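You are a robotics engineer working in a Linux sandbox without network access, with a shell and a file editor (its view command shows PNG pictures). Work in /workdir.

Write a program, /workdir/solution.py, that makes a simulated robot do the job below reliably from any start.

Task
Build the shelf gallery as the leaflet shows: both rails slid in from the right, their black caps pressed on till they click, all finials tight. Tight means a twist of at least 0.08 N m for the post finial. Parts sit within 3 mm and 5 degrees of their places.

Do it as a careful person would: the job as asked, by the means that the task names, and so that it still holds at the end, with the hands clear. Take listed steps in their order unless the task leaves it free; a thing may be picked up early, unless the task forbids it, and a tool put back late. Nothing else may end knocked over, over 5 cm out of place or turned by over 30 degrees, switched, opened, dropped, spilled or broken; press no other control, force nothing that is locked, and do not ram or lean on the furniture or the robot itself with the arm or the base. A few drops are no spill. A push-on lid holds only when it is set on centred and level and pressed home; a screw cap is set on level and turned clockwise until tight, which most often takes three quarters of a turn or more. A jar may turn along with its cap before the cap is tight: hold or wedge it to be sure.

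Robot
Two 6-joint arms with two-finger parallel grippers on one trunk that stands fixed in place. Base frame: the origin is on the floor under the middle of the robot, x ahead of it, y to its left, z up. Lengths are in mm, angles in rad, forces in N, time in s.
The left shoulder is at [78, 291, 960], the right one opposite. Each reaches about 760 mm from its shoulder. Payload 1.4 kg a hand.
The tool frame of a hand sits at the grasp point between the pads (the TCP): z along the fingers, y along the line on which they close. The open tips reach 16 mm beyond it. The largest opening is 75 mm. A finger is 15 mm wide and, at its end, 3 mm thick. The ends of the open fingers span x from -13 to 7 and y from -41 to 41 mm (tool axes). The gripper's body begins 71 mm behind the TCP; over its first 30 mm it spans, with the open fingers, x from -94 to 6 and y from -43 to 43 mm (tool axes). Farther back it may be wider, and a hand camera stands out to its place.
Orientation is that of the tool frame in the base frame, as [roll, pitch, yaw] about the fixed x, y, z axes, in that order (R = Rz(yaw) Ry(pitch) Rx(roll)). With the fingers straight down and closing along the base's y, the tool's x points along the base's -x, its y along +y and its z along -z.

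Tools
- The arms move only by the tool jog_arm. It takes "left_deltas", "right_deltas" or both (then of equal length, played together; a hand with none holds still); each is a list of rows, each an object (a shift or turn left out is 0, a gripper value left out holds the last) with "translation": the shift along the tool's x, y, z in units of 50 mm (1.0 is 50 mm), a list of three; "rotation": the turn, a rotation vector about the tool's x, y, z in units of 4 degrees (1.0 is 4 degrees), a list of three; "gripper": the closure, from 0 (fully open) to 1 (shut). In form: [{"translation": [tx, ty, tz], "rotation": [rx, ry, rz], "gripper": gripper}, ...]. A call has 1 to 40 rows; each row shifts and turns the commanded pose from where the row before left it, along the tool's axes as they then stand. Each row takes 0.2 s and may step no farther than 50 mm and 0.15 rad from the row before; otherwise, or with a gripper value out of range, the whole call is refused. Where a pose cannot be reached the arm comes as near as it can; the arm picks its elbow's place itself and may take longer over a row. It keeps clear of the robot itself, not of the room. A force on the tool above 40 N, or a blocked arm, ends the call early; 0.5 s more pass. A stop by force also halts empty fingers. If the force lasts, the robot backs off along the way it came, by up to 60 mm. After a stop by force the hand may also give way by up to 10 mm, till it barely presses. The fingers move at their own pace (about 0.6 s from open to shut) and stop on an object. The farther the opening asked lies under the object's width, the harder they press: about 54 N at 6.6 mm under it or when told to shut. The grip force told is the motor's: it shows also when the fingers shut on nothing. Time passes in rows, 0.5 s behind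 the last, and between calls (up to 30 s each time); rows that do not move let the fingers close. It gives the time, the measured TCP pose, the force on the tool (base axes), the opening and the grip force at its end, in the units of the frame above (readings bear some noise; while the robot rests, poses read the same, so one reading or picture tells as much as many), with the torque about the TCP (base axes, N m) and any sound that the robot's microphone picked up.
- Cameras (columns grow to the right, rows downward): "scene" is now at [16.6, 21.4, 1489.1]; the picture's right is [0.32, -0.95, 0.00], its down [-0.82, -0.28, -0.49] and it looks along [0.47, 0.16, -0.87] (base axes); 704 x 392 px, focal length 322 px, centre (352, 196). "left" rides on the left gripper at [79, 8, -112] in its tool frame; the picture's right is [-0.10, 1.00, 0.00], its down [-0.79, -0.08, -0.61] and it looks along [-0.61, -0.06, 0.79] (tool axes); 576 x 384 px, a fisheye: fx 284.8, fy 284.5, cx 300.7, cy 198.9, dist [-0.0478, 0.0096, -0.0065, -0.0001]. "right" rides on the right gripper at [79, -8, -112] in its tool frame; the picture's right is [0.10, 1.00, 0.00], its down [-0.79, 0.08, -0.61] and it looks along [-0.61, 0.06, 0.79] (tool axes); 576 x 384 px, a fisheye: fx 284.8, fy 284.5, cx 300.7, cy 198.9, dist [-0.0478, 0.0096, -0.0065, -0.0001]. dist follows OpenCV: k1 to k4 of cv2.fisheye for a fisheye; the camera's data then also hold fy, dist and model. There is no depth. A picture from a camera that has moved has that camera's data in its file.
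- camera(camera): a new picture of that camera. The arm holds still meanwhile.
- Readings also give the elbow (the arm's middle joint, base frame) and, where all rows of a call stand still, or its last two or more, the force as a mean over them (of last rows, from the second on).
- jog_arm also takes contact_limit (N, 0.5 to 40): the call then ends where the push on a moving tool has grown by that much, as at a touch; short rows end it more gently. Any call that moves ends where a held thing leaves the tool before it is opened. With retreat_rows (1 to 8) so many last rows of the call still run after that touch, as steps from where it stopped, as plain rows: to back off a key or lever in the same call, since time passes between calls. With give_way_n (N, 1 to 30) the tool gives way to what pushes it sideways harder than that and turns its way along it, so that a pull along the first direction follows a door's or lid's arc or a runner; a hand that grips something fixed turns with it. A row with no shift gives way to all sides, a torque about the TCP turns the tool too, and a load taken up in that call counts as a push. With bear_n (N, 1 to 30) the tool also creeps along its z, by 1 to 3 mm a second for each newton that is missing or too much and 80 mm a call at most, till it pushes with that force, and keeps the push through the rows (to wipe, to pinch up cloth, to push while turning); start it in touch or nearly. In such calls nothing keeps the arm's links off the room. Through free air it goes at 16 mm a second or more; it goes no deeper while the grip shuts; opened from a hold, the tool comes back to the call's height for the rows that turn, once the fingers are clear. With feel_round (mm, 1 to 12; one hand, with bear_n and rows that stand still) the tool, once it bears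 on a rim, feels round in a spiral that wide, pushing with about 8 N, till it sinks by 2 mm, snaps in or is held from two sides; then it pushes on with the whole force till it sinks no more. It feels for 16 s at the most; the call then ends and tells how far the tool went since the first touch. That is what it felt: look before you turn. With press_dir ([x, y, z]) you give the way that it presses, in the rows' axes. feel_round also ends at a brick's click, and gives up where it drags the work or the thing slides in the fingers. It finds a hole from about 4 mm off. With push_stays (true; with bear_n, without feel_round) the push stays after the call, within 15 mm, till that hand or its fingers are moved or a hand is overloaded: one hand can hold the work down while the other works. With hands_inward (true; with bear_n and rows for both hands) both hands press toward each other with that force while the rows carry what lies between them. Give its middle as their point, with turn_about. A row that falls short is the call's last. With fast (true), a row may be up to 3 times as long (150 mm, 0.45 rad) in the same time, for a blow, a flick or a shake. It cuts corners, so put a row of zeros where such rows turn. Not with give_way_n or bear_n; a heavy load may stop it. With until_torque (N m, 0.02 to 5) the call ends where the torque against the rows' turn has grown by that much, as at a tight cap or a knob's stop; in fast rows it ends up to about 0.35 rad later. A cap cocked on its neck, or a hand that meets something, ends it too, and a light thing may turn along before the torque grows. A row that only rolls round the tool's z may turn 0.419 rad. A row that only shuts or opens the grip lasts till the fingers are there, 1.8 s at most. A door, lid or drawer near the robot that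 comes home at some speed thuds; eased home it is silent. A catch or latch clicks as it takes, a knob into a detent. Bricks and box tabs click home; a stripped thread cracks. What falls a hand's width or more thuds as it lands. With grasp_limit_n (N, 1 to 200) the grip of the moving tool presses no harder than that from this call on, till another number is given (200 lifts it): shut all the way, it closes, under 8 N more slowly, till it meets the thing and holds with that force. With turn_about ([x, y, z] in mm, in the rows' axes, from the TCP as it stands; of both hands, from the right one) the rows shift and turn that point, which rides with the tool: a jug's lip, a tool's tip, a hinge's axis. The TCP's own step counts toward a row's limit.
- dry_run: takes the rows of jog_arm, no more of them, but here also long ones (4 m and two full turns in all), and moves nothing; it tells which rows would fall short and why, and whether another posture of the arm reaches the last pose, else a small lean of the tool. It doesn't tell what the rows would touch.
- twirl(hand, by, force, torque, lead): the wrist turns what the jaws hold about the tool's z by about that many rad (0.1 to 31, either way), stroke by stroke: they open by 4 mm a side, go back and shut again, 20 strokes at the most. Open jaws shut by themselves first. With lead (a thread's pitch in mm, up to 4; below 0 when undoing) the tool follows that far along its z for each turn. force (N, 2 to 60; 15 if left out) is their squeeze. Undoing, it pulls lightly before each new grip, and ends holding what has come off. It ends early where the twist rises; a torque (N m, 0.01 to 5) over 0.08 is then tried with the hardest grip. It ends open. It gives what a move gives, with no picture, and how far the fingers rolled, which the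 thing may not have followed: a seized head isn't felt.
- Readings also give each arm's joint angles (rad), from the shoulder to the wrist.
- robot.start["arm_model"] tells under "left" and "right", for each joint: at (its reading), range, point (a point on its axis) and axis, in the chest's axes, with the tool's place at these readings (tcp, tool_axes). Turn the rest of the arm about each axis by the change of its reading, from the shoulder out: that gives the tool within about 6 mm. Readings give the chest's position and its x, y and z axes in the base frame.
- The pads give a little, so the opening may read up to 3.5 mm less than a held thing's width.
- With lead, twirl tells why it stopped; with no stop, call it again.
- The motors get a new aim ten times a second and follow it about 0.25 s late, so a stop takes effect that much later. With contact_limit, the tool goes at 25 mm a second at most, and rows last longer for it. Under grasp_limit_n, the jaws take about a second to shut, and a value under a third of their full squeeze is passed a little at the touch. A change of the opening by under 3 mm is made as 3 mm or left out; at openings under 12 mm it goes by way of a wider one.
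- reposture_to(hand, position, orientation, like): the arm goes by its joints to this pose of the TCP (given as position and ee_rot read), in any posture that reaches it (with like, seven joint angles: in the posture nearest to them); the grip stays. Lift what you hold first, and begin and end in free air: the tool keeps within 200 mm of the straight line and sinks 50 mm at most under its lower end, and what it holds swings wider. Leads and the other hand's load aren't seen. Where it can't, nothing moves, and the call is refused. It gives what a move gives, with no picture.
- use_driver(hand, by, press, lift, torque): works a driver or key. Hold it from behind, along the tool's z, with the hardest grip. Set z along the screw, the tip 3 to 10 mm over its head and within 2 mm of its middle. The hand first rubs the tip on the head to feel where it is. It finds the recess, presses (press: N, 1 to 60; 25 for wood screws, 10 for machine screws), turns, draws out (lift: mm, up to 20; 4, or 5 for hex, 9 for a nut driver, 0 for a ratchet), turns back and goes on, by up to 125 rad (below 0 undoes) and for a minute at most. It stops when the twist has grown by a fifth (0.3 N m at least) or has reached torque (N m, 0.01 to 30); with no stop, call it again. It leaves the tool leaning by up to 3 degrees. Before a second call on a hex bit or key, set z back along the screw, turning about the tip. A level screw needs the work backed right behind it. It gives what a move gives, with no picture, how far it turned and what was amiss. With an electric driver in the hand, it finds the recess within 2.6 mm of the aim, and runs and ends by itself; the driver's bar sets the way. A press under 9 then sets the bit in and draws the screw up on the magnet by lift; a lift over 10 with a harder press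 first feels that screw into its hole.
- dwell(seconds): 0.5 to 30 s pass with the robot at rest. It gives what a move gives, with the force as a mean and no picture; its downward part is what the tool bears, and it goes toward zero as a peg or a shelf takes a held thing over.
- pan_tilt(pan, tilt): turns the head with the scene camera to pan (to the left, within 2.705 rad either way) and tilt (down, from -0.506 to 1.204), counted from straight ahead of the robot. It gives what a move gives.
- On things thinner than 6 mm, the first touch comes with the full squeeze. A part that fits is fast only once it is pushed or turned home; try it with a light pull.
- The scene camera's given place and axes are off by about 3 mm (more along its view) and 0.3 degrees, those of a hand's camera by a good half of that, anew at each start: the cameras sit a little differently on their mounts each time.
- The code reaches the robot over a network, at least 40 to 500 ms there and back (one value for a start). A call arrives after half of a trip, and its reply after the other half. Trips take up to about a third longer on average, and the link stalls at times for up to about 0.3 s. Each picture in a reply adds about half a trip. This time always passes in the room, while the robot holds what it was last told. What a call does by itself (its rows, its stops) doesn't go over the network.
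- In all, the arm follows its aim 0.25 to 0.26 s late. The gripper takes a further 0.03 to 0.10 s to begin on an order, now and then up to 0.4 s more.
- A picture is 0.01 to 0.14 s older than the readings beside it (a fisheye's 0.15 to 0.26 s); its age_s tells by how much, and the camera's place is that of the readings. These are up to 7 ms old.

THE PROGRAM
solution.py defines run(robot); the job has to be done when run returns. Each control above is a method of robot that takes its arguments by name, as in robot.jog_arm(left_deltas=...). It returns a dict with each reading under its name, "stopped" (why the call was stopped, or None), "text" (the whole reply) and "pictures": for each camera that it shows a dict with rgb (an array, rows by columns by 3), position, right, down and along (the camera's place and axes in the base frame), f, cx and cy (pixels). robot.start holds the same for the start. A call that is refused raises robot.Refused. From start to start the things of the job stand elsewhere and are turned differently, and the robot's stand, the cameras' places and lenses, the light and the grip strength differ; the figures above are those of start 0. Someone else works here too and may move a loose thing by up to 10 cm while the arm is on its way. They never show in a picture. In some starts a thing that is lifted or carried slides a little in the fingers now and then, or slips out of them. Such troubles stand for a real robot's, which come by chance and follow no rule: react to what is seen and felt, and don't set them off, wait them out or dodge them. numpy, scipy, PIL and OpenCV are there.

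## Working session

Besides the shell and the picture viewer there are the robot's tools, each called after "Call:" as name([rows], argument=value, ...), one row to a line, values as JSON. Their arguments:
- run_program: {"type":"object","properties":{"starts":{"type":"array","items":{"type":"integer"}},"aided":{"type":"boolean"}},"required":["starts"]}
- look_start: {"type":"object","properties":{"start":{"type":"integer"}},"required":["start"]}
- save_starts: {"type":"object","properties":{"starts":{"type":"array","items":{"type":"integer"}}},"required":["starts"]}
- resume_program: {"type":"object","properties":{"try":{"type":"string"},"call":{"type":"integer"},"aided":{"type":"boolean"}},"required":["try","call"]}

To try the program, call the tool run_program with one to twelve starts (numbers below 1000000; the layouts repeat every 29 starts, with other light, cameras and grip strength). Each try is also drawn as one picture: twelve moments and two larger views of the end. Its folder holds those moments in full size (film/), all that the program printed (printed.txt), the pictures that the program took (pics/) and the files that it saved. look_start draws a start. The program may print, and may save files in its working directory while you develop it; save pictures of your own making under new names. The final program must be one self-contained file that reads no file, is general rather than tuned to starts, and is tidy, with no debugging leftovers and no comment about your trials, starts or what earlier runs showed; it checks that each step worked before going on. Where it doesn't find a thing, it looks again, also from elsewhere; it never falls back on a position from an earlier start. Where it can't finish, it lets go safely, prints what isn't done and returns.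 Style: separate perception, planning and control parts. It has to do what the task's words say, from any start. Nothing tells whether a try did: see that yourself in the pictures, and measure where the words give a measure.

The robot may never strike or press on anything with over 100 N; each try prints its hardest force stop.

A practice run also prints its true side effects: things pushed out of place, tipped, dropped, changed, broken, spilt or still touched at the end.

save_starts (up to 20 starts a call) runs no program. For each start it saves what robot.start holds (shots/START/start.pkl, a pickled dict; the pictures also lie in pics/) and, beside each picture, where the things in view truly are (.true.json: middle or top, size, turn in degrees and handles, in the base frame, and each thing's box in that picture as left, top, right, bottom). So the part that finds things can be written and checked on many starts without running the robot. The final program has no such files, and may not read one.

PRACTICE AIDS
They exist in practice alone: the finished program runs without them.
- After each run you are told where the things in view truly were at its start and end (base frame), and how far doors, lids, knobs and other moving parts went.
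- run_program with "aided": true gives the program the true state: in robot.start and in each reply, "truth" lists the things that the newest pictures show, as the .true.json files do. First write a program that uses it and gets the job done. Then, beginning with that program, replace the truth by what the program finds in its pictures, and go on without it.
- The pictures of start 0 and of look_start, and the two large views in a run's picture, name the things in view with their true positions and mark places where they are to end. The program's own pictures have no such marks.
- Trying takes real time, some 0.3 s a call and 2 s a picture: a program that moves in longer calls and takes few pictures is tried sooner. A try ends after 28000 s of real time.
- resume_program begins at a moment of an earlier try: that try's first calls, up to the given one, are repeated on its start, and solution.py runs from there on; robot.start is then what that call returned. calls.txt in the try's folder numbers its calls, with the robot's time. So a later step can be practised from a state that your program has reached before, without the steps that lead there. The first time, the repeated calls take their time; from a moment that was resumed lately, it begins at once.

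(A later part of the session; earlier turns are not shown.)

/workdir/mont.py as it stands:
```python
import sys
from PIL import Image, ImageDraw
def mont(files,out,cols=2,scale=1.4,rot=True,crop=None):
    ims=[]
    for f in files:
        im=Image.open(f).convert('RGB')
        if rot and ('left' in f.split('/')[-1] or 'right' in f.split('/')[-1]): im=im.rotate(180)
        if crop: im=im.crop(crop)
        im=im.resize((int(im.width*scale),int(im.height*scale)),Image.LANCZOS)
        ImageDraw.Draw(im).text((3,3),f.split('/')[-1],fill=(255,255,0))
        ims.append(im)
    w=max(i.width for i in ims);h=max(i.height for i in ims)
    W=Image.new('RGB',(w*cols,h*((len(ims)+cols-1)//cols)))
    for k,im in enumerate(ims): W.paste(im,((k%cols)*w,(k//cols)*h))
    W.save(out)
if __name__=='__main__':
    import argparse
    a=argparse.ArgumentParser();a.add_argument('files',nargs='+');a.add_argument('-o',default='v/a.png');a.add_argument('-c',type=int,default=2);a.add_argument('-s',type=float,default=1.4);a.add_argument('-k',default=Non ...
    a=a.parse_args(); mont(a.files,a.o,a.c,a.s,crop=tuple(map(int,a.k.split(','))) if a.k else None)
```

View /workdir/runs/035_start3/film.png

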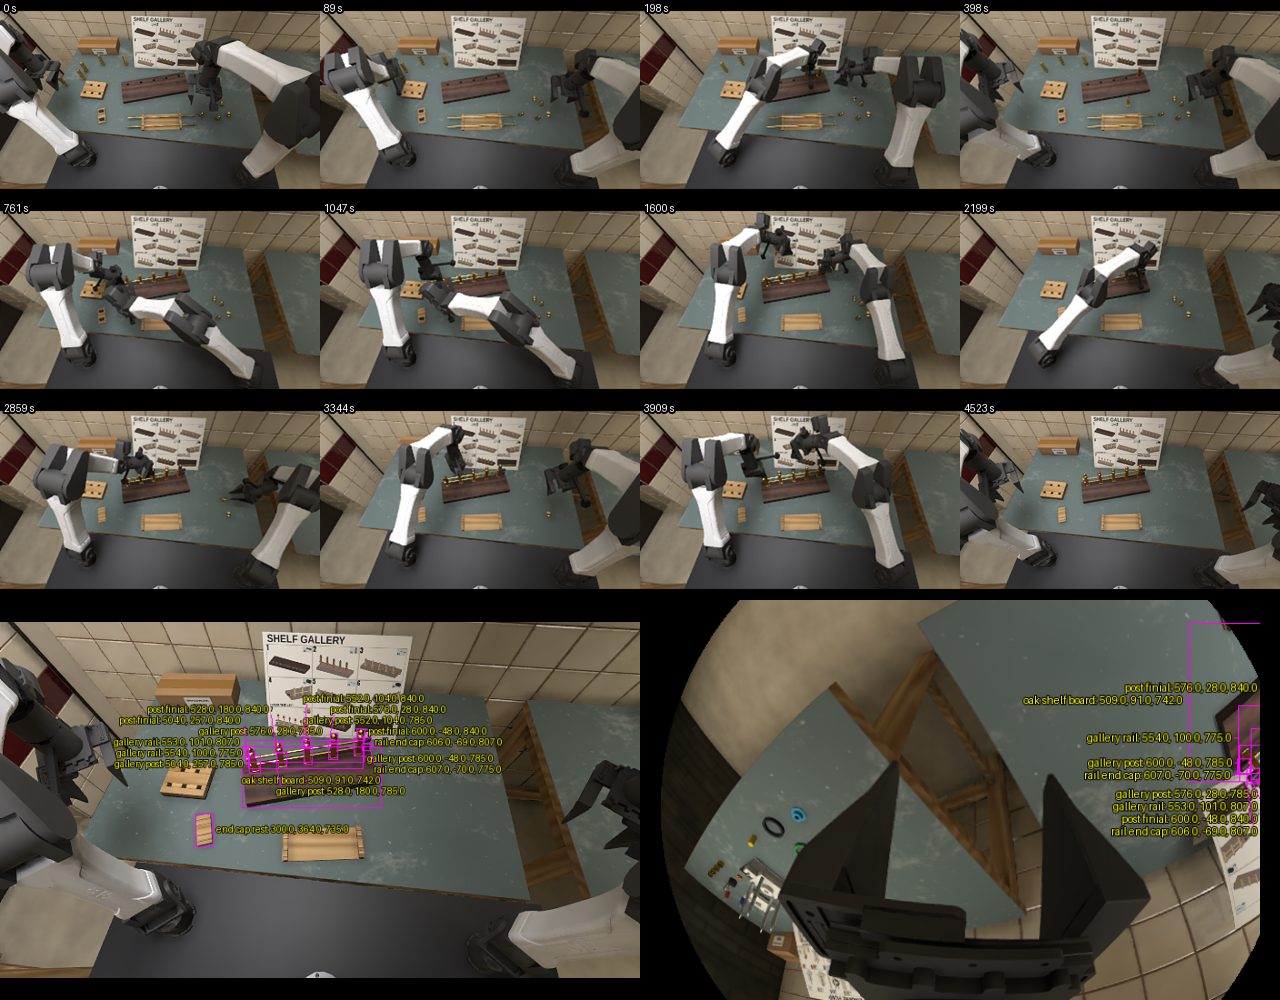

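```bash
cd /workdir && grep -v '#' runs/035_start3/log.txt | cut -c1-190 | sed -n 1,135p
```

```text
[36] SURVEY {'board': 1, 'post holder': 1, 'rail rest': 1, 'cap rest': 1, 'rail': 2, 'post': 5, 'finial': 5, 'cap': 2} board [497.4  88.4] 107.5
[36]   take post upright [519.5 548.2 777.8] left lean 54 (np.float64(16.0),)
[45]    grip [-0.6 -0.5 -0.   0.1  0.   0.1] gap 15.5
[63]    post [ 3.7  2.5  8.5  0.8 -0.9 -0.2]
[70]   inspect post 1 -0.4 TRUE [-0.3  1.4  0.4] yaw 0 tilt 0 board [509.0, 91.0]
[70] DONE post 1 t=136 TRUE [-0.3  1.4  0.4] yaw 0 tilt 0 board [509.0, 91.0]
[70]   take post upright [461.  641.2 777.1] left lean 36 (np.float64(16.0),)
[78]    grip [ 0.3 -1.5 -0.3  0.2  0.1  0.2] gap 15.8
[99]    post [ -7.3 -10.4  24.1  -2.3   1.7  -0. ]
[104] post 2: the post did not go into its socket
[104] SETBACK in <lambda> fit_post
[109]   take post upright [563.4  25.5 799.8] right lean 36 (np.float64(16.0),)
[121]    grip [-1.2 -0.5  0.9  0.  -0.4 -0.2] gap 15.8
[138]    post [ 4.2 -5.5 14.6 -1.5 -0.6  0.2]
[140] post 2: the post did not go into its socket
[140] SETBACK in <lambda> fit_post
[153]   set down post upright [384.5   1.6 777.6]
[227] SURVEY {'board': 1, 'post holder': 1, 'rail rest': 1, 'cap rest': 1, 'rail': 2, 'post': 5, 'finial': 5, 'cap': 2} board [497.4  88.6] 107.5
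[227]   take post upright [386.4  -1.3 778.2] right lean 36 (np.float64(16.0),)
[236]    grip [ 0.5  0.2  1.   0.   0.1 -0.1] gap 15.8
[251]    post [-3.4  4.4  6.8  1.1  0.6  0.1]
[258]   inspect post 2 -0.0 TRUE [-0.6  0.7  0.4] yaw -1 tilt 0 board [509.0, 91.0]
[258] DONE post 2 t=457 TRUE [-0.6  0.7  0.4] yaw -1 tilt 0 board [509.0, 91.0]
[258]   take post upright [577.3 550.  777.7] left lean 30 (np.float64(16.0),)
[268]    grip [0.1 0.4 0.2 0.2 0.2 0.1] gap 15.8
[284]    post [-4.9 -1.8  5.2 -0.5  0.7 -0.3]
[292]   inspect post 3 -0.1 TRUE [-0.9  0.1  0.4] yaw 0 tilt 0 board [509.0, 91.0]
[292] DONE post 3 t=530 TRUE [-0.9  0.1  0.4] yaw 0 tilt 0 board [509.0, 91.0]
[292]   take post upright [663.5 305.2 776.7] left lean 42 (np.float64(16.0),)
[300]    grip [-1.2 -0.2 -0.3 -0.  -0.1 -0.3] gap 15.5
[315]    post [ 1.8  1.8  3.4  0.1 -0.  -0.1]
[322]   inspect post 4 -0.1 TRUE [-0.3 -0.9  0.4] yaw -1 tilt 0 board [509.0, 91.0]
[322] DONE post 4 t=589 TRUE [-0.3 -0.9  0.4] yaw -1 tilt 0 board [509.0, 91.0]
[322]   take post upright [647.  462.  777.2] left lean 48 (np.float64(16.0),)
[332]    grip [-0.8  0.1 -0.6 -0.2  0.3 -0.4] gap 15.5
[346]    post [-0.5 -2.8  3.1 -0.7  0.1 -0. ]
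[353]   inspect post 5 0.1 TRUE [-0.6 -1.5  0.4] yaw 0 tilt 0 board [509.0, 91.0]
[353] DONE post 5 t=640 TRUE [-0.6 -1.5  0.4] yaw 0 tilt 0 board [509.0, 91.0]
[353]   take rail racked [255.5  26.5 750.5] left lean 4 (np.float64(7.8),)
[367]    grip [ 0.1 -0.2  1.2 -0.1 -0.   0.1] gap 7.2
[399]   inspect lower rail 162.6 TRUE [162.6  -0.6  -0.2] yaw -87 tilt 89 board [509.0, 91.0]
[419]   inspect lower rail 0.2 TRUE [-0.3 -0.3 -0.2] yaw -90 tilt 90 board [509.0, 91.0]
[419] DONE lower rail t=781 TRUE [-0.3 -0.3 -0.2] yaw -90 tilt 90 board [509.0, 91.0]
[419]   take cap lying [305.7 370.3 746.3] left lean 42 (np.float64(15.2),)
[427]    grip [ 0.4 -0.2  0.4  0.   0.1  0. ] gap 14.2
[443]   set down cap upright [ 273.2 -206.2  742. ]
[443]   take cap upright [ 273.2 -206.2  742. ] right lean 48 (np.float64(15.2),)
[454]    grip [ 0.4 -0.3  0.   0.2  0.  -0.1] gap 14.5
[481]    slipped on [-13.   -2.2  -9.   -0.4  -0.6   0.7] False backing [ 2.1 -2.8  1.9  0.8  0.1 -0.7]
[484]    pressed 6.0 9.0 [-6.5  1.   0.1] [-0.4  1.2 -0.2] [-6.9 -0.8  0.2] [ 8.9 -0.2  0. ]
[485]    pressed 11.0 14.0 [-10.4  -0.6   0.7] [ 1.6  0.  -0.2] [-13.3  -0.3   0.5] [13.7  0.3 -0.1]
[486]    ! heard: snap
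[486]    pressed 14.0 17.0 [-12.4  -0.1   1.3] [ 2.4 -0.9 -0. ] [-16.2   2.2   0.5] [16.5 -0.3 -0.4]
[495] DONE cap of the lower rail t=980 TRUE [-25.6   2.    0.8] yaw -88 tilt 90 board [509.0, 91.0]
[495]   take rail racked [305.6  32.8 750.3] left lean 4 (np.float64(7.8),)
[504]    grip [ 0.8 -1.1  0.6 -0.2  0.2 -0.1] gap 7.2
[535]   inspect upper rail 159.0 TRUE [ -0.3  -0.3 -32.5] yaw 89 tilt 90 board [509.0, 91.0]
[554]   inspect upper rail -0.6 TRUE [ 0.   0.7 -0.5] yaw 89 tilt 90 board [509.0, 90.0]
[554] DONE upper rail t=1102 TRUE [ 0.   0.7 -0.5] yaw 89 tilt 90 board [509.0, 90.0]
[554]   take cap lying [259.9 352.  746.2] left lean 42 (np.float64(15.2),)
[565]    grip [-0.1 -0.7  0.2 -0.   0.   0.2] gap 19.5
[568]    grip [ 1.  -0.3 -0.3 -0.1  0.4  0. ] gap 14.8
[582]   set down cap upright [ 273.4 -170.2  742. ]
[582]   take cap upright [ 273.4 -170.2  742. ] right lean 48 (np.float64(15.2),)
[594]    grip [ 0.6  0.8 -0.3 -0.1 -0.   0.2] gap 14.5
[623]    slipped on [-13.9  -0.5  -9.9  -0.7  -0.4   0.7] False backing [-4.5 -1.8  3.4  0.6 -1.5 -0. ]
[626]    pressed 6.0 9.0 [-8.6 -0.8  0.4] [-3.2  0.1  3.3] [-7.5  1.5  0.1] [ 8.8 -0.   0.2]
[627]    ! heard: snap
[627]    pressed 11.0 14.0 [-12.1  -1.4   0.6] [-2.3 -0.6  5.2] [-11.8   1.7   1. ] [13.4 -0.8  1.4]
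[636] DONE cap of the upper rail t=1296 TRUE [-24.7   1.7   1.5] yaw -79 tilt 90 board [509.0, 90.0]
[636]   take finial lying [ 346.1 -188.   740.4] right lean 29 (np.float64(20.4),)
[645]    grip [ 1.7 -0.2  0.7  0.1 -0.1  0.3] gap 20.2
[674]    set on [ 1.6  1.7 10. ]
[682]    set on [ 0.  -0.6  6.4]
[685]    stroke right 128 lean 60
[695]    turned 0.36 False [1.4 1.1 0.9] [1.8 0.4 1.3] [-1.6 -3.8  4.1] 20.2 [0.03, -0.12, 0.0]
[704]    turned 0.71 False [8.7 4.6 4.3] [2.  0.4 1.3] [-1.6 -3.7  4.7] 20.0 [0.0, -0.1, 0.0]
[713]    turned 1.07 False [4.6 1.5 0.9] [3.6 1.1 0.8] [-0.9 -4.7  5.2] 20.2 [0.06, -0.02, 0.03]
[722]    turned 1.42 False [5.  1.8 2.2] [ 0.  -0.6  0.3] [-2.2 -4.4  3.9] 20.2 [-0.07, -0.07, 0.02]
[731]    turned 1.78 False [2.8 0.7 2.7] [-1.7 -0.8  0.1] [-3.7 -3.7  4. ] 20.2 [-0.06, -0.05, 0.01]
[756]    turned 2.84 False [3.5 0.5 2.5] [ 2.5 -0.8  1.5] [-0.2 -4.   3.7] 20.0 [0.03, -0.04, 0.03]
[765]    turned 3.20 False [3.6 1.2 2.4] [4.3 0.1 1.9] [-0.5 -4.6  6. ] 20.0 [0.03, -0.11, 0.06]
[774]    turned 3.56 False [4.9 0.6 1.4] [ 3.7 -1.   1.1] [ 0.1 -4.3  3.8] 20.0 [0.0, -0.15, 0.09]
[809]    turned 4.98 False [-3.3 -0.8 -2. ] [-0.6 -0.6  0.1] [-4.1 -5.7  3.6] 20.0 [-0.04, 0.01, -0.01]
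[818]    turned 5.33 False [6.5 1.  2.8] [3.8 0.3 1.4] [-0.1 -5.2  4.6] 20.0 [0.04, 0.0, 0.05]
[845]    turned 6.11 False [3.9 1.9 2. ] [-0.2 -1.2 -0. ] [-0.4  0.8  0.4] 19.8 [0.06, 0.08, 0.11]
[855]    turned 6.13 True [ 0.1  0.4 -0.3] [-0.3  0.3  0.5] [0.4 0.9 0.2] 20.0 [-0.05, 0.0, -0.06]
[865]    turned 6.16 True [0.1 0.2 0.1] [ 1.1 -1.   1.3] [0.2 1.2 3.2] 20.0 [-0.05, 0.09, -0.05]
[872]   inspect finial 1 0.0 TRUE [ 0.6  1.1 -0. ] yaw 81 tilt 0 board [509.0, 90.0]
[872] DONE finial 1 t=1760 TRUE [ 0.6  1.1 -0. ] yaw 81 tilt 0 board [509.0, 90.0]
[872]   take finial lying [ 334.2 -280.5  740.2] right lean 23 (np.float64(20.4),)
[880]    grip [ 0.4 -1.1  0.4 -0.1 -0.1 -0.1] gap 20.0
[901]    set on [0.8 1.3 5.8]
[904]    stroke left 128 lean 48
[918]    turned 0.36 False [-1.1 -0.7 -1.1] [-3.6 -0.9 -2. ] [-5.6  1.1 -0.3] 20.0 [-0.09, -0.02, 0.02]
[927]    turned 0.71 False [2.9 0.7 2.7] [ 1.7 -0.5  1.8] [-0.5  0.9  4.1] 20.2 [-0.12, -0.01, 0.01]
[936]    turned 1.07 False [-2.8 -1.5 -1.4] [ 1.3 -0.8  1.9] [-1.6  1.4  4.5] 20.2 [-0.09, -0.04, 0.07]
[970]    turned 2.49 False [-2.4 -2.  -1.1] [-0.8 -1.7 -0.6] [-3.  -0.2  1.4] 20.0 [-0.08, -0.01, 0.01]
[986]    turned 3.20 False [-3.  -0.7 -1.9] [0.8 0.5 2.3] [-0.4 -0.7  3.2] 20.2 [-0.04, -0.07, 0.02]
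[1028]    turned 4.98 False [-3.7 -3.7 -2.4] [-3.5 -2.7 -3.3] [-6.5 -2.4 -0.3] 20.0 [0.0, 0.05, 0.05]
[1046]    turned 5.69 False [-2.3 -1.1 -2.2] [-4.3 -0.6 -1.7] [-5.9  0.3  0.8] 19.8 [-0.02, -0.01, 0.01]
[1063]    turned 6.11 False [2.1 1.9 2. ] [ 2.7 -0.5  1.4] [2.8 1.3 0.3] 20.0 [0.04, 0.03, 0.16]
[1074]    turned 6.13 True [-0.4 -0.4  0.2] [ 1.2 -0.2  1.2] [ 1.2 -0.3  1.2] 20.2 [0.04, -0.02, 0.04]
[1085]    turned 6.16 True [8.1 3.3 5.5] [4.7 0.3 4. ] [3.9 0.3 4.2] 20.2 [0.03, 0.02, 0.01]
[1092]   inspect finial 2 0.3 TRUE [ 0.2 -0.7 -0. ] yaw 59 tilt 0 board [509.0, 91.0]
[1092] DONE finial 2 t=2230 TRUE [ 0.2 -0.7 -0. ] yaw 59 tilt 0 board [509.0, 91.0]
[1092]   take finial lying [ 425.1 -307.8  739.9] right lean 17 (np.float64(20.4),)
[1101]    grip [-0.  -0.1 -0.2  0.2 -0.   0. ] gap 20.2
[1107]    ! stopped in row 5 (right hand): the held thing left the tool; the commanded pose is now the measured one
[1109] finial 3: the finial slipped out of the fingers
[1109] SETBACK in <lambda> fit_finial set_on_stud travel try_travel swing2 swing glide jog
[1187] SURVEY {'board': 1, 'post holder': 1, 'rail rest': 1, 'cap rest': 1, 'rail': 2, 'post': 5, 'finial': 5, 'cap': 2} board [498.5  87.4] 107.3
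[1187]   take finial lying [ 413.6 -302.2  740.4] right lean 18 (np.float64(20.4),)
[1196]    grip [-0.1  0.7  0.9  0.1 -0.   0.1] gap 20.0
[1215]    set on [-0.   0.5  5.9]
[1218]    stroke left 152 lean 30
[1231]    turned 0.42 False [-0.6 -0.4 -1.5] [1.3 1.  2.9] [0.2 2.1 3.2] 19.8 [0.04, -0.01, 0.02]
[1240]    turned 0.84 False [2.5 1.  2.3] [2.8 0.5 2.1] [0.3 1.  3.8] 20.2 [-0.12, -0.04, -0.02]
[1318]    turned 5.07 False [1.9 2.  5.2] [1.2 0.4 2.2] [0.8 0.  3.8] 20.2 [0.03, 0.03, 0.03]
[1334]    turned 5.91 False [5.4 2.2 5.9] [2.7 2.6 3.9] [-0.5 -0.9  5.4] 19.8 [-0.03, 0.06, 0.02]
[1343]    turned 6.11 False [0.8 1.1 0.9] [-1.8 -0.3 -3.2] [-6.6 -0.3  0.1] 19.5 [0.01, 0.04, 0.09]
[1354]    turned 6.13 True [3.5 3.1 4.6] [2.7 1.2 5.4] [3.6 0.8 5.7] 20.2 [0.08, 0.05, 0.01]
[1365]    turned 6.16 True [-0.1  0.  -0.4] [-0.2  0.3 -0.1] [0.  0.3 0.1] 19.8 [0.06, 0.01, 0.0]
[1372]   inspect finial 3 -0.0 TRUE [-0.1  0.1 -0. ] yaw 55 tilt 0 board [509.0, 91.0]
[1372] DONE finial 3 t=2794 TRUE [-0.1  0.1 -0. ] yaw 55 tilt 0 board [509.0, 91.0]
[1372]   take finial lying [ 450.5 -267.6  740.2] right lean 4 (np.float64(20.4),)
[1380]    grip [ 0.4 -0.5 -0.2  0.   0.   0.1] gap 20.2
[1389]   set down finial lying [ 451.1 -324.7  740. ]
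[1389]   take finial lying [ 451.1 -324.7  740. ] right lean 36 (np.float64(20.4),)
[1399]    grip [-0.3 -0.2  0.2 -0.1 -0.   0.1] gap 20.0
[1427]    set on [-0.3  1.2  6.6]
[1430]    stroke left 232 lean 6
[1519]    turned 6.11 False [ 0.1 -0.  -0.1] [-0.3  1.1  1.7] [-1.6 -1.1  1.1] 20.0 [0.04, 0.03, 0.24]
[1530]    turned 6.13 True [ 0.1 -0.6 -0.7] [-0.5  0.3 -1.5] [-0.1  0.2 -1. ] 20.0 [0.0, 0.0, 0.02]
[1539]    turned 6.16 True [0.  0.2 0.5] [-0.4  0.2  0.4] [0.1 0.8 0.5] 20.0 [-0.04, -0.04, 0.03]
```

```bash
cd /workdir; grep -n "" runs/035_start3/log.txt | awk -F'[][]' '$2>=1539 && $2<=2035' | grep -v turned | cut -d: -f2- | cut -c1-200
```

```text
[1546]     #84 sight_in_seat l board 0.29/60 [-1.3  1.4 -0.5  0.   0.1  0.3] finial 0.87/42 [ 0.   0.3  0.3 -0.1 -0.  -0.1] cams
[1546]     #85 sight_in_seat l board 0.29/60 [-1.3  1.4 -0.5  0.   0.1  0.3] finial 0.87/42 [ 0.   0.4 -3.7 -0.1 -0.  -0.1] cams
[1546]   inspect finial 4 NONE TRUE [-0.4  0.8 -0. ] yaw -78 tilt 0 board [509.0, 91.0]
[1546] finial 4: the finial 4 is not to be seen in its place
[1546] SETBACK in <lambda> fit_finial insp2 inspect
[1621]     #86 refind_board l board 0.96/406 [1.4 1.7 0.4 0.  0.  0.3] cams 0.5 1.5 0.5 0.5 1.2
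[1621]     #87 refind_board l board 0.95/415 [8.6 4.7 0.4 0.  0.  2.9] cams 0.5 1.5 0.5 0.5 0.5
[1621]     #88 sight_in_seat l board 0.95/422 [-0.5 -1.6  0.2 -0.1  0.2 -0.1] finial 0.77/99 [ 0.   0.2  0.   0.  -0.1 -0. ] cams 0.2 1.1 0.4
[1621]     #89 sight_in_seat l board 0.95/422 [-0.5 -1.6  0.2 -0.1  0.2 -0.1] finial 0.77/99 [ 0.   0.2 -3.9  0.  -0.1 -0. ] cams 0.2 1.2 0.4
[1621] SURVEY {'board': 1, 'post holder': 1, 'rail rest': 1, 'cap rest': 1, 'rail': 2, 'post': 5, 'finial': 5, 'cap': 2} board [498.6  88.8] 107.4
[1621]    stroke left 232 lean 6
[1625]     #90 gauge l board 0.78/123 [-0.6 -2.6  0.4 -0.1  0.  -0.3] cams
[1656]     #91 sight_in_seat l board 0.97/46 [-1.8  0.3 -0.4 -0.   0.2  0. ] finial 0.79/42 [ 0.1  0.3  0.2 -0.  -0.  -0.1] cams
[1656]     #92 sight_in_seat l board 0.97/46 [-1.7  0.3 -0.4 -0.   0.2  0. ] finial 0.79/42 [ 0.1  0.3 -3.8 -0.   0.  -0.1] cams
[1656]   inspect finial 4 0.2 TRUE [-0.4  0.8 -0. ] yaw -78 tilt 0 board [509.0, 91.0]
[1656] DONE finial 4 t=3384 TRUE [-0.4  0.8 -0. ] yaw -78 tilt 0 board [509.0, 91.0]
[1656]   take finial lying [ 355.6 -339.4  740.2] right lean 4 (np.float64(20.4),)
[1660]     #93 take r finial 0.85/43 [-1.6  0.   0.   0.  -0.  -1.3] cams
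[1664]    grip [-0.5  0.5  0.1 -0.1 -0.2 -0.1] gap 20.2
[1667]    ! stopped in row 22 (right hand): the held thing left the tool; the commanded pose is now the measured one
[1669] finial 5: the finial slipped out of the fingers
[1669] SETBACK in <lambda> fit_finial set_on_stud fetch rest sd2 set_down travel try_travel swing2 swing glide jog
[1747]     #94 refind_board r board 0.92/426 [-0.7  1.   0.6  0.   0.  -0. ] cams 0.9 1.1 1.0 0.8 0.3
[1747]     #95 refind_board r board 0.92/426 [11.4  4.8  0.7  0.   0.   2.8] cams 0.9 1.1 1.0 0.8 0.3
[1747] SURVEY {'board': 1, 'post holder': 1, 'rail rest': 1, 'cap rest': 1, 'rail': 2, 'post': 5, 'finial': 5, 'cap': 2} board [497.4  88.8] 107.3
[1747]   take finial lying [ 404.4 -361.7  739.9] right lean 4 (np.float64(20.4),)
[1751]     #96 take r finial 0.84/43 [-2.7 -0.4  0.1  0.  -0.  -0.9] cams
[1758]    grip [ 1.   0.7  2.1 -0.  -0.   0. ] gap 19.8
[1769]   set down finial lying [382.6   0.3 740. ]
[1769]   take finial lying [382.6   0.3 740. ] left lean 29 (np.float64(20.4),)
[1777]     #97 take l finial 0.87/41 [ 1.3 -2.4  0.9 -0.   0.1 -0.8] cams
[1784]    grip [ 0.7  2.7 -1.8 -0.6  0.1 -0.4] gap 20.0
[1801]     #98 gauge l board 0.91/150 [-1.9 -0.  -1.2  0.1  0.3  0.3] finial 0.65/40 [ 0.2 -0.2 -1.1  0.2 -0.1  0.1] cams 2.6 2.7
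[1816]     #99 gauge l board 0.92/134 [-1.4 -0.6 -0.5 -0.1  0.1  0.1] finial 0.67/44 [ 0.2 -0.  -0.7 -0.   0.7  0.1] cams 2.0 1.4
[1816]    set on [-0.   0.6  6.1]
[1819]    stroke left 240 lean 0
[1824]     #100 gauge l board 0.56/91 [ 1.8 -2.3  0.3 -0.   0.1 -0.2] cams
[1939]     #101 sight_in_seat l board 0.98/53 [ 0.4  2.   1.3 -0.1  0.  -0.2] finial 0.70/31 [ 0.1  0.  -0.   0.1  0.1 -0. ] cams
[1939]     #102 sight_in_seat l board 0.98/53 [ 0.5  1.9  1.3 -0.1  0.  -0.2] finial 0.70/31 [ 0.1  0.  -4.   0.1  0.1 -0. ] cams
[1939]   inspect finial 5 -0.0 TRUE [ 0.2  1.2 -0. ] yaw 87 tilt 0 board [509.0, 91.0]
[1939] DONE finial 5 t=3944 TRUE [ 0.2  1.2 -0. ] yaw 87 tilt 0 board [509.0, 91.0]
[1943]     #103 sight_in_seat l board 0.78/24 [1.4 0.9 0.3 0.1 0.1 0.1] rail's head 0.67/8 [ 0.1 -0.3 -0.8 -0.  -0.   0. ] cams
[1943]     #104 sight_in_seat l board 0.78/24 [1.4 0.9 0.3 0.1 0.1 0.1] rail's head 0.66/8 [ 0.1 -0.3  7.1  0.  -0.   0. ] cams
[1943]     #105 sight_in_seat l board 0.75/18 [1.4 0.9 0.4 0.1 0.1 0.1] rail's head 0.02/21 [ 0.   0.  -2.6 -0.   0.  -0. ] cams
[1943]   inspect lower rail 0.8 TRUE [ 1.5 -0.7 -0.2] yaw -90 tilt 90 board [509.0, 91.0]
[1947]     #106 sight_in_seat l board 0.46/44 [ 1.  -0.7  0.3  0.2  0.1  0. ] rail's head 0.75/14 [-0.   0.1 -2.4 -0.1 -0.1  0. ] cams
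[1947]     #107 sight_in_seat l board 0.39/40 [ 1.  -0.7  0.3  0.1  0.1  0. ] rail's head 0.02/19 [ 0.   0.  -4.8 -0.   0.  -0. ] cams
[1947]     #108 sight_in_seat l board 0.46/44 [ 1.  -0.7  0.3  0.2  0.1  0. ] rail's head 0.75/14 [ 0.   0.1  4.5 -0.1 -0.1  0. ] cams
[1947]   inspect upper rail NONE TRUE [ 2.7 -0.  -0.5] yaw -90 tilt 90 board [509.0, 91.0]
[1947] rails: the upper rail is not to be seen in its place
[1947] SETBACK in check_rails push_home insp2 inspect
[2025]     #109 refind_board r board 0.96/462 [ 1.5  0.4  0.9 -0.   0.  -0.1] cams 0.5 1.0 1.6 0.4 0.7
[2025]     #110 refind_board r board 0.97/413 [ 8.1  3.9  1.1 -0.   0.   2.8] cams 1.0 0.4 1.6 0.6 0.2
[2025] SURVEY {'board': 1, 'post holder': 1, 'rail rest': 1, 'cap rest': 1, 'rail': 2, 'post': 5, 'finial': 5, 'cap': 2} board [498.1  87.9] 107.3
[2029]     #111 sight_in_seat l board 0.66/24 [-0.7 -0.8  0.8  0.3  0.1  0. ] rail's head 0.81/8 [ 0.1 -0.3 -0.6 -0.  -0.   0. ] cams
[2029]     #112 sight_in_seat l board 0.66/24 [-0.6 -0.8  0.8  0.3  0.1  0. ] rail's head 0.81/8 [ 0.1 -0.3  0.4 -0.  -0.   0. ] cams
[2029]     #113 sight_in_seat l board 0.67/24 [-0.7 -0.8  0.8  0.2  0.1  0.1] rail's head 0.07/16 [ 0.2 -0.4  3.7  0.  -0.   0. ] cams
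[2029]     #114 sight_in_seat l board 0.64/18 [-0.8 -0.8  0.9  0.2  0.1  0.1] rail's head 0.02/21 [ 0.   0.  -2.2 -0.   0.  -0. ] cams
[2029]   inspect lower rail 0.6 TRUE [ 1.5 -0.7 -0.2] yaw -90 tilt 90 board [509.0, 91.0]
[2033]     #115 sight_in_seat l board 0.35/48 [-1.2 -0.6  0.6  0.2 -0.1  0.2] rail's head 0.66/19 [ 0.1 -0.2 -2.1  0.1 -0.1 -0. ] cams
[2033]     #116 sight_in_seat l board 0.27/46 [-1.3 -0.6  0.7  0.2 -0.1  0.2] rail's head 0.01/23 [-0.   0.   1.2  0.  -0.   0. ] cams
[2033]     #117 sight_in_seat l board 0.35/48 [-1.3 -0.6  0.7  0.2 -0.   0.2] rail's head 0.65/19 [ 0.1 -0.2  4.9  0.1 -0.1 -0. ] cams
[2033]   inspect upper rail NONE TRUE [ 2.7 -0.  -0.5] yaw -90 tilt 90 board [509.0, 91.0]
[2033] rails: the upper rail is not to be seen in its place
[2033] SETBACK in check_rails push_home insp2 inspect
```

```bash
cd /workdir && awk -F'[][]' '$2>=70 && $2<=141' runs/035_start3/log.txt | cut -c1-220; sed -n '86,112p' runs/035_start3/calls.txt | cut -c1-200
```

```text
[70]     #3 sight_in_seat l board 0.95/98 [-0.7 -0.1  0.4 -0.   0.3  0. ] post 0.86/98 [-0.3  0.  -0.4  0.1 -0.3 -0.9] cams
[70]     #4 sight_in_seat l board 0.95/98 [-0.7 -0.1  0.4 -0.   0.3  0. ] post 0.86/98 [-0.2 -0.  -4.3  0.1 -0.2 -0.8] cams
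[70]   inspect post 1 -0.4 TRUE [-0.3  1.4  0.4] yaw 0 tilt 0 board [509.0, 91.0]
[70] DONE post 1 t=136 TRUE [-0.3  1.4  0.4] yaw 0 tilt 0 board [509.0, 91.0]
[70]   take post upright [461.  641.2 777.1] left lean 36 (np.float64(16.0),)
[74]     #5 take l post 0.85/85 [-0.2 -0.3 -0.1 -0.1 -0.  -1.6] cams
[78]    grip [ 0.3 -1.5 -0.3  0.2  0.1  0.2] gap 15.8
[94]     #6 gauge l board 0.78/315 [-0.3  0.9  0.2  0.1  0.   0.1] post 0.40/134 [ 4.   0.3 -2.8 -0.3  1.4  0.1] cams 1.4
[99]    post [ -7.3 -10.4  24.1  -2.3   1.7  -0. ]
[104] post 2: the post did not go into its socket
[104] SETBACK in <lambda> fit_post
[109]   take post upright [563.4  25.5 799.8] right lean 36 (np.float64(16.0),)
[116]     #7 take r post 0.47/85 [-4.2 -2.5 -2.2 -0.2  0.1  0.9] cams
[121]    grip [-1.2 -0.5  0.9  0.  -0.4 -0.2] gap 15.8
[133]     #8 gauge r board 0.82/359 [-0.1 -3.4 -0.5 -0.3  0.1 -0.2] post 0.43/132 [-0.6  0.1  5.8 -0.1 -1.9  0. ] cams 1.4
[138]    post [ 4.2 -5.5 14.6 -1.5 -0.6  0.2]
[140] post 2: the post did not go into its socket
[140] SETBACK in <lambda> fit_post
86 175.7 s reposture_to
87 177.6 s jog_arm
88 178.8 s jog_arm
89 179.0 s camera
90 179.7 s dry_run
91 185.1 s jog_arm
92 186.0 s reposture_to
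93 186.3 s camera
94 186.9 s camera
95 188.5 s jog_arm
96 189.7 s jog_arm
97 190.8 s jog_arm
98 192.0 s jog_arm
99 198.4 s jog_arm
100 200.9 s jog_arm
101 202.7 s jog_arm
102 204.2 s jog_arm
103 205.4 s jog_arm
104 208.7 s jog_arm
105 210.1 s jog_arm
106 211.2 s jog_arm
107 213.0 s jog_arm
108 214.2 s jog_arm
109 215.1 s jog_arm
110 215.5 s dry_run
111 222.5 s jog_arm
112 223.4 s reposture_to
```

```bash
cd /workdir && python mont.py runs/035_start3/my_006_* runs/035_start3/my_008_* -o v/a.png -c 1 -s 1.2 && python mont.py runs/035_start3/my_084_* runs/035_start3/my_100_* runs/035_start3/my_106_* -o v/b.png -c 3 -s 1; ls runs/035_start3/pics | head -3; ls runs/035_start3/pics | wc -l; cat src/cam.py src/parts.py
```

```text
000_left.json
000_left.png
000_right.json
600


# ----------------------------------------------------------------------------
# Perception: camera model
# ----------------------------------------------------------------------------
class Lens:
    """Pinhole or fisheye projection between camera axes (right, down, along) and pixels."""

    def __init__(self, picture):
        self.f = vec(picture["f"], picture.get("fy", picture["f"]))
        self.centre = vec(picture["cx"], picture["cy"]) - 0.5
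        self.dist = np.asarray(picture["dist"], float) if picture.get("model") == "fisheye" else None
        self.height, self.width = picture["rgb"].shape[:2]

    def _bend(self, theta):
        t = theta * theta
        k = self.dist
        return theta * (1 + t * (k[0] + t * (k[1] + t * (k[2] + t * k[3]))))

    def project(self, p):
        if self.dist is None:
            return p[..., :2] / np.maximum(p[..., 2:], 1e-3) * self.f + self.centre
        r = np.maximum(np.hypot(p[..., 0], p[..., 1]), 1e-9)
        theta = np.arctan2(r, p[..., 2])
        radius = self._bend(np.minimum(theta, 1.3)) + np.maximum(theta - 1.3, 0)
        return p[..., :2] * (radius / r)[..., None] * self.f + self.centre

    def rays(self, uv):
        m = (np.asarray(uv, float) - self.centre) / self.f
        if self.dist is None:
            d = np.concatenate([m, np.ones(m.shape[:-1] + (1,))], -1)
            return d / np.linalg.norm(d, axis=-1, keepdims=True)
        r = np.maximum(np.linalg.norm(m, axis=-1), 1e-9)
        table = np.linspace(0, 1.4, 700)
        theta = np.interp(r, self._bend(table), table)
        return np.concatenate([m * (np.sin(theta) / r)[..., None], np.cos(theta)[..., None]], -1)


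# ----------------------------------------------------------------------------
# Perception: the kit's parts and the gripper, in their own frames (mm)
# ----------------------------------------------------------------------------
TABLE_Z = 730.0
BOARD_TOP = 24.0
SOCKETS = np.array([(x, -45.0, BOARD_TOP) for x in (-160.0, -80.0, 0.0, 80.0, 160.0)])
TENON, POST_WIDTH, POST_TOP, STUD_TOP = 17.0, 16.0, 87.2, 95.2
POST_HOLES = (38.2, 70.5)
RAIL_LENGTH, RAIL_HEAD = 363.0, 7.5
CAP_LENGTH, CAP_DEPTH = 24.0, 14.5
FINIAL_WIDTH, THREAD_LENGTH, THREAD_PITCH = 20.4, 6.0, 1.0


def socket_mark(centre, side=12.3):
    return centre + vec((-1, -1, 0), (1, -1, 0), (1, 1, 0), (-1, 1, 0)) * side / 2, UP, DARK_MARK


def hole_mark(sign, height):
    return ring(6.4, 0, 16)[:, [2, 0, 1]] + vec(sign * POST_WIDTH / 2, 0, height), vec(sign, 0, 0), ANY_MARK


def slab(material, length, width, height, marks=()):
    return Shape(material, [box((-length / 2, length / 2), (-width / 2, width / 2), (0, height))], marks)


# The board's x runs towards the leaflet's right. Posts and finials have z from their foot up, with a post's
# holes along x; a rail has z from its head to its tip, a cap from its mouth to its closed end.
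BOARD_SHAPE = slab("board", 400, 140, BOARD_TOP, [socket_mark(s) for s in SOCKETS])
POST_SHAPE = Shape("brass", [square_bar(11.4, 0, TENON), square_bar(23.5, TENON, 20.5),
                             square_bar(POST_WIDTH, 20.5, POST_TOP), turned((2.6, POST_TOP), (2.6, STUD_TOP), count=12)],
                   [hole_mark(s, h) for s in (1, -1) for h in POST_HOLES])
FINIAL_SHAPE = Shape("brass", [turned((10.2, 0), (10.2, 13.2)), ball(9.2, 22.6)], [(ring(4.1, 0, 12), -UP, ANY_MARK)])
RAIL_SHAPE = Shape("brass", [turned((7.8, 0), (7.8, RAIL_HEAD)),
                             turned((3.9, RAIL_HEAD), (3.9, RAIL_LENGTH - 4), (2, RAIL_LENGTH), count=16)])
HEAD_SHAPE = Shape("brass", RAIL_SHAPE.solids[:1])
CAP_SHAPE = Shape("black", [turned((7.6, 0), (7.6, 19.5), (4.7, CAP_LENGTH))])
HOLDER_SHAPE = slab("wood", 130, 110, 24)
CAP_REST_SHAPE = slab("wood", 90, 40, 9.5)
RAIL_REST_SHAPE = Shape("wood", [box((-110, 110), (-45, 45), (0, 6))] +
                        [box((94 * s, 106 * s), (-42, 42), (6, 17)) for s in (1, -1)])


def finger_shape(sign):
    def level(z, front, back, thickness):
        return [(x, y * sign, z) for x in (front, back) for y in (0, thickness)]
    tip, knee, heel = level(14.5, 6.5, -4.4, 3), level(-11, 6.6, -24.4, 7.2), level(-50, 6.8, -44, 23.1)
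    return Shape("black", [Solid(tip + knee), Solid(knee + heel)])


FINGERS = {s: finger_shape(s) for s in (1, -1)}
FINGER_ROOTS = {s: Shape("black", [box((-60, 8), (0, 25 * s), (-66, -48))]) for s in (1, -1)}
SLIDES = {s: Shape("black", [box((-60, 8), (-36 * s, 25 * s), (-70, -62))]) for s in (1, -1)}
PALM = Shape("black", [box((-85, -18), (-50, 50), (-125, -68))])
CAMERA_MOUNT = {side: pose(rot_z(s * 0.0975) @ vec((0, -0.7907, -0.6122), (1, 0, 0), (0, -0.6122, 0.7907)),
                           vec(79.0, s * 7.7, -113.1)) for side, s in (("left", 1), ("right", -1))}


def finger_bodies(gap):
    """The fingers as (shape, pose in tool axes) at an opening."""
    return [(FINGERS[s], pose(p=vec(0, s * gap / 2, 0))) for s in (1, -1)]


def hand_bodies(side, gap):
    """What its own camera sees of the gripper behind the fingers."""
    at = {s: pose(p=vec(0, s * gap / 2, 0)) for s in (1, -1)}
    near = 1 if side == "left" else -1
    return [(FINGER_ROOTS[1], at[1]), (FINGER_ROOTS[-1], at[-1]), (SLIDES[near], at[near]), (PALM, np.eye(4))]


def silhouette(lens, bodies, grow=0):
    """Mask of the (shape, pose in camera axes) bodies, widened by `grow` pixels."""
    mask = np.zeros((lens.height, lens.width), np.uint8)
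    for shape, T in bodies:
        for solid in shape.solids:
            for piece in solid.slices:
                piece = apply(T, piece)
                piece = piece[piece[:, 2] > 5]
                if len(piece) > 2:
                    uv = np.clip(lens.project(piece), -2000, 2000)
                    cv2.fillConvexPoly(mask, cv2.convexHull(np.round(uv * 16).astype(np.int32)), 1, shift=4)
    if grow:
        mask = cv2.dilate(mask, cv2.getStructuringElement(cv2.MORPH_ELLIPSE, (2 * grow + 1, 2 * grow + 1)))
    return mask
```

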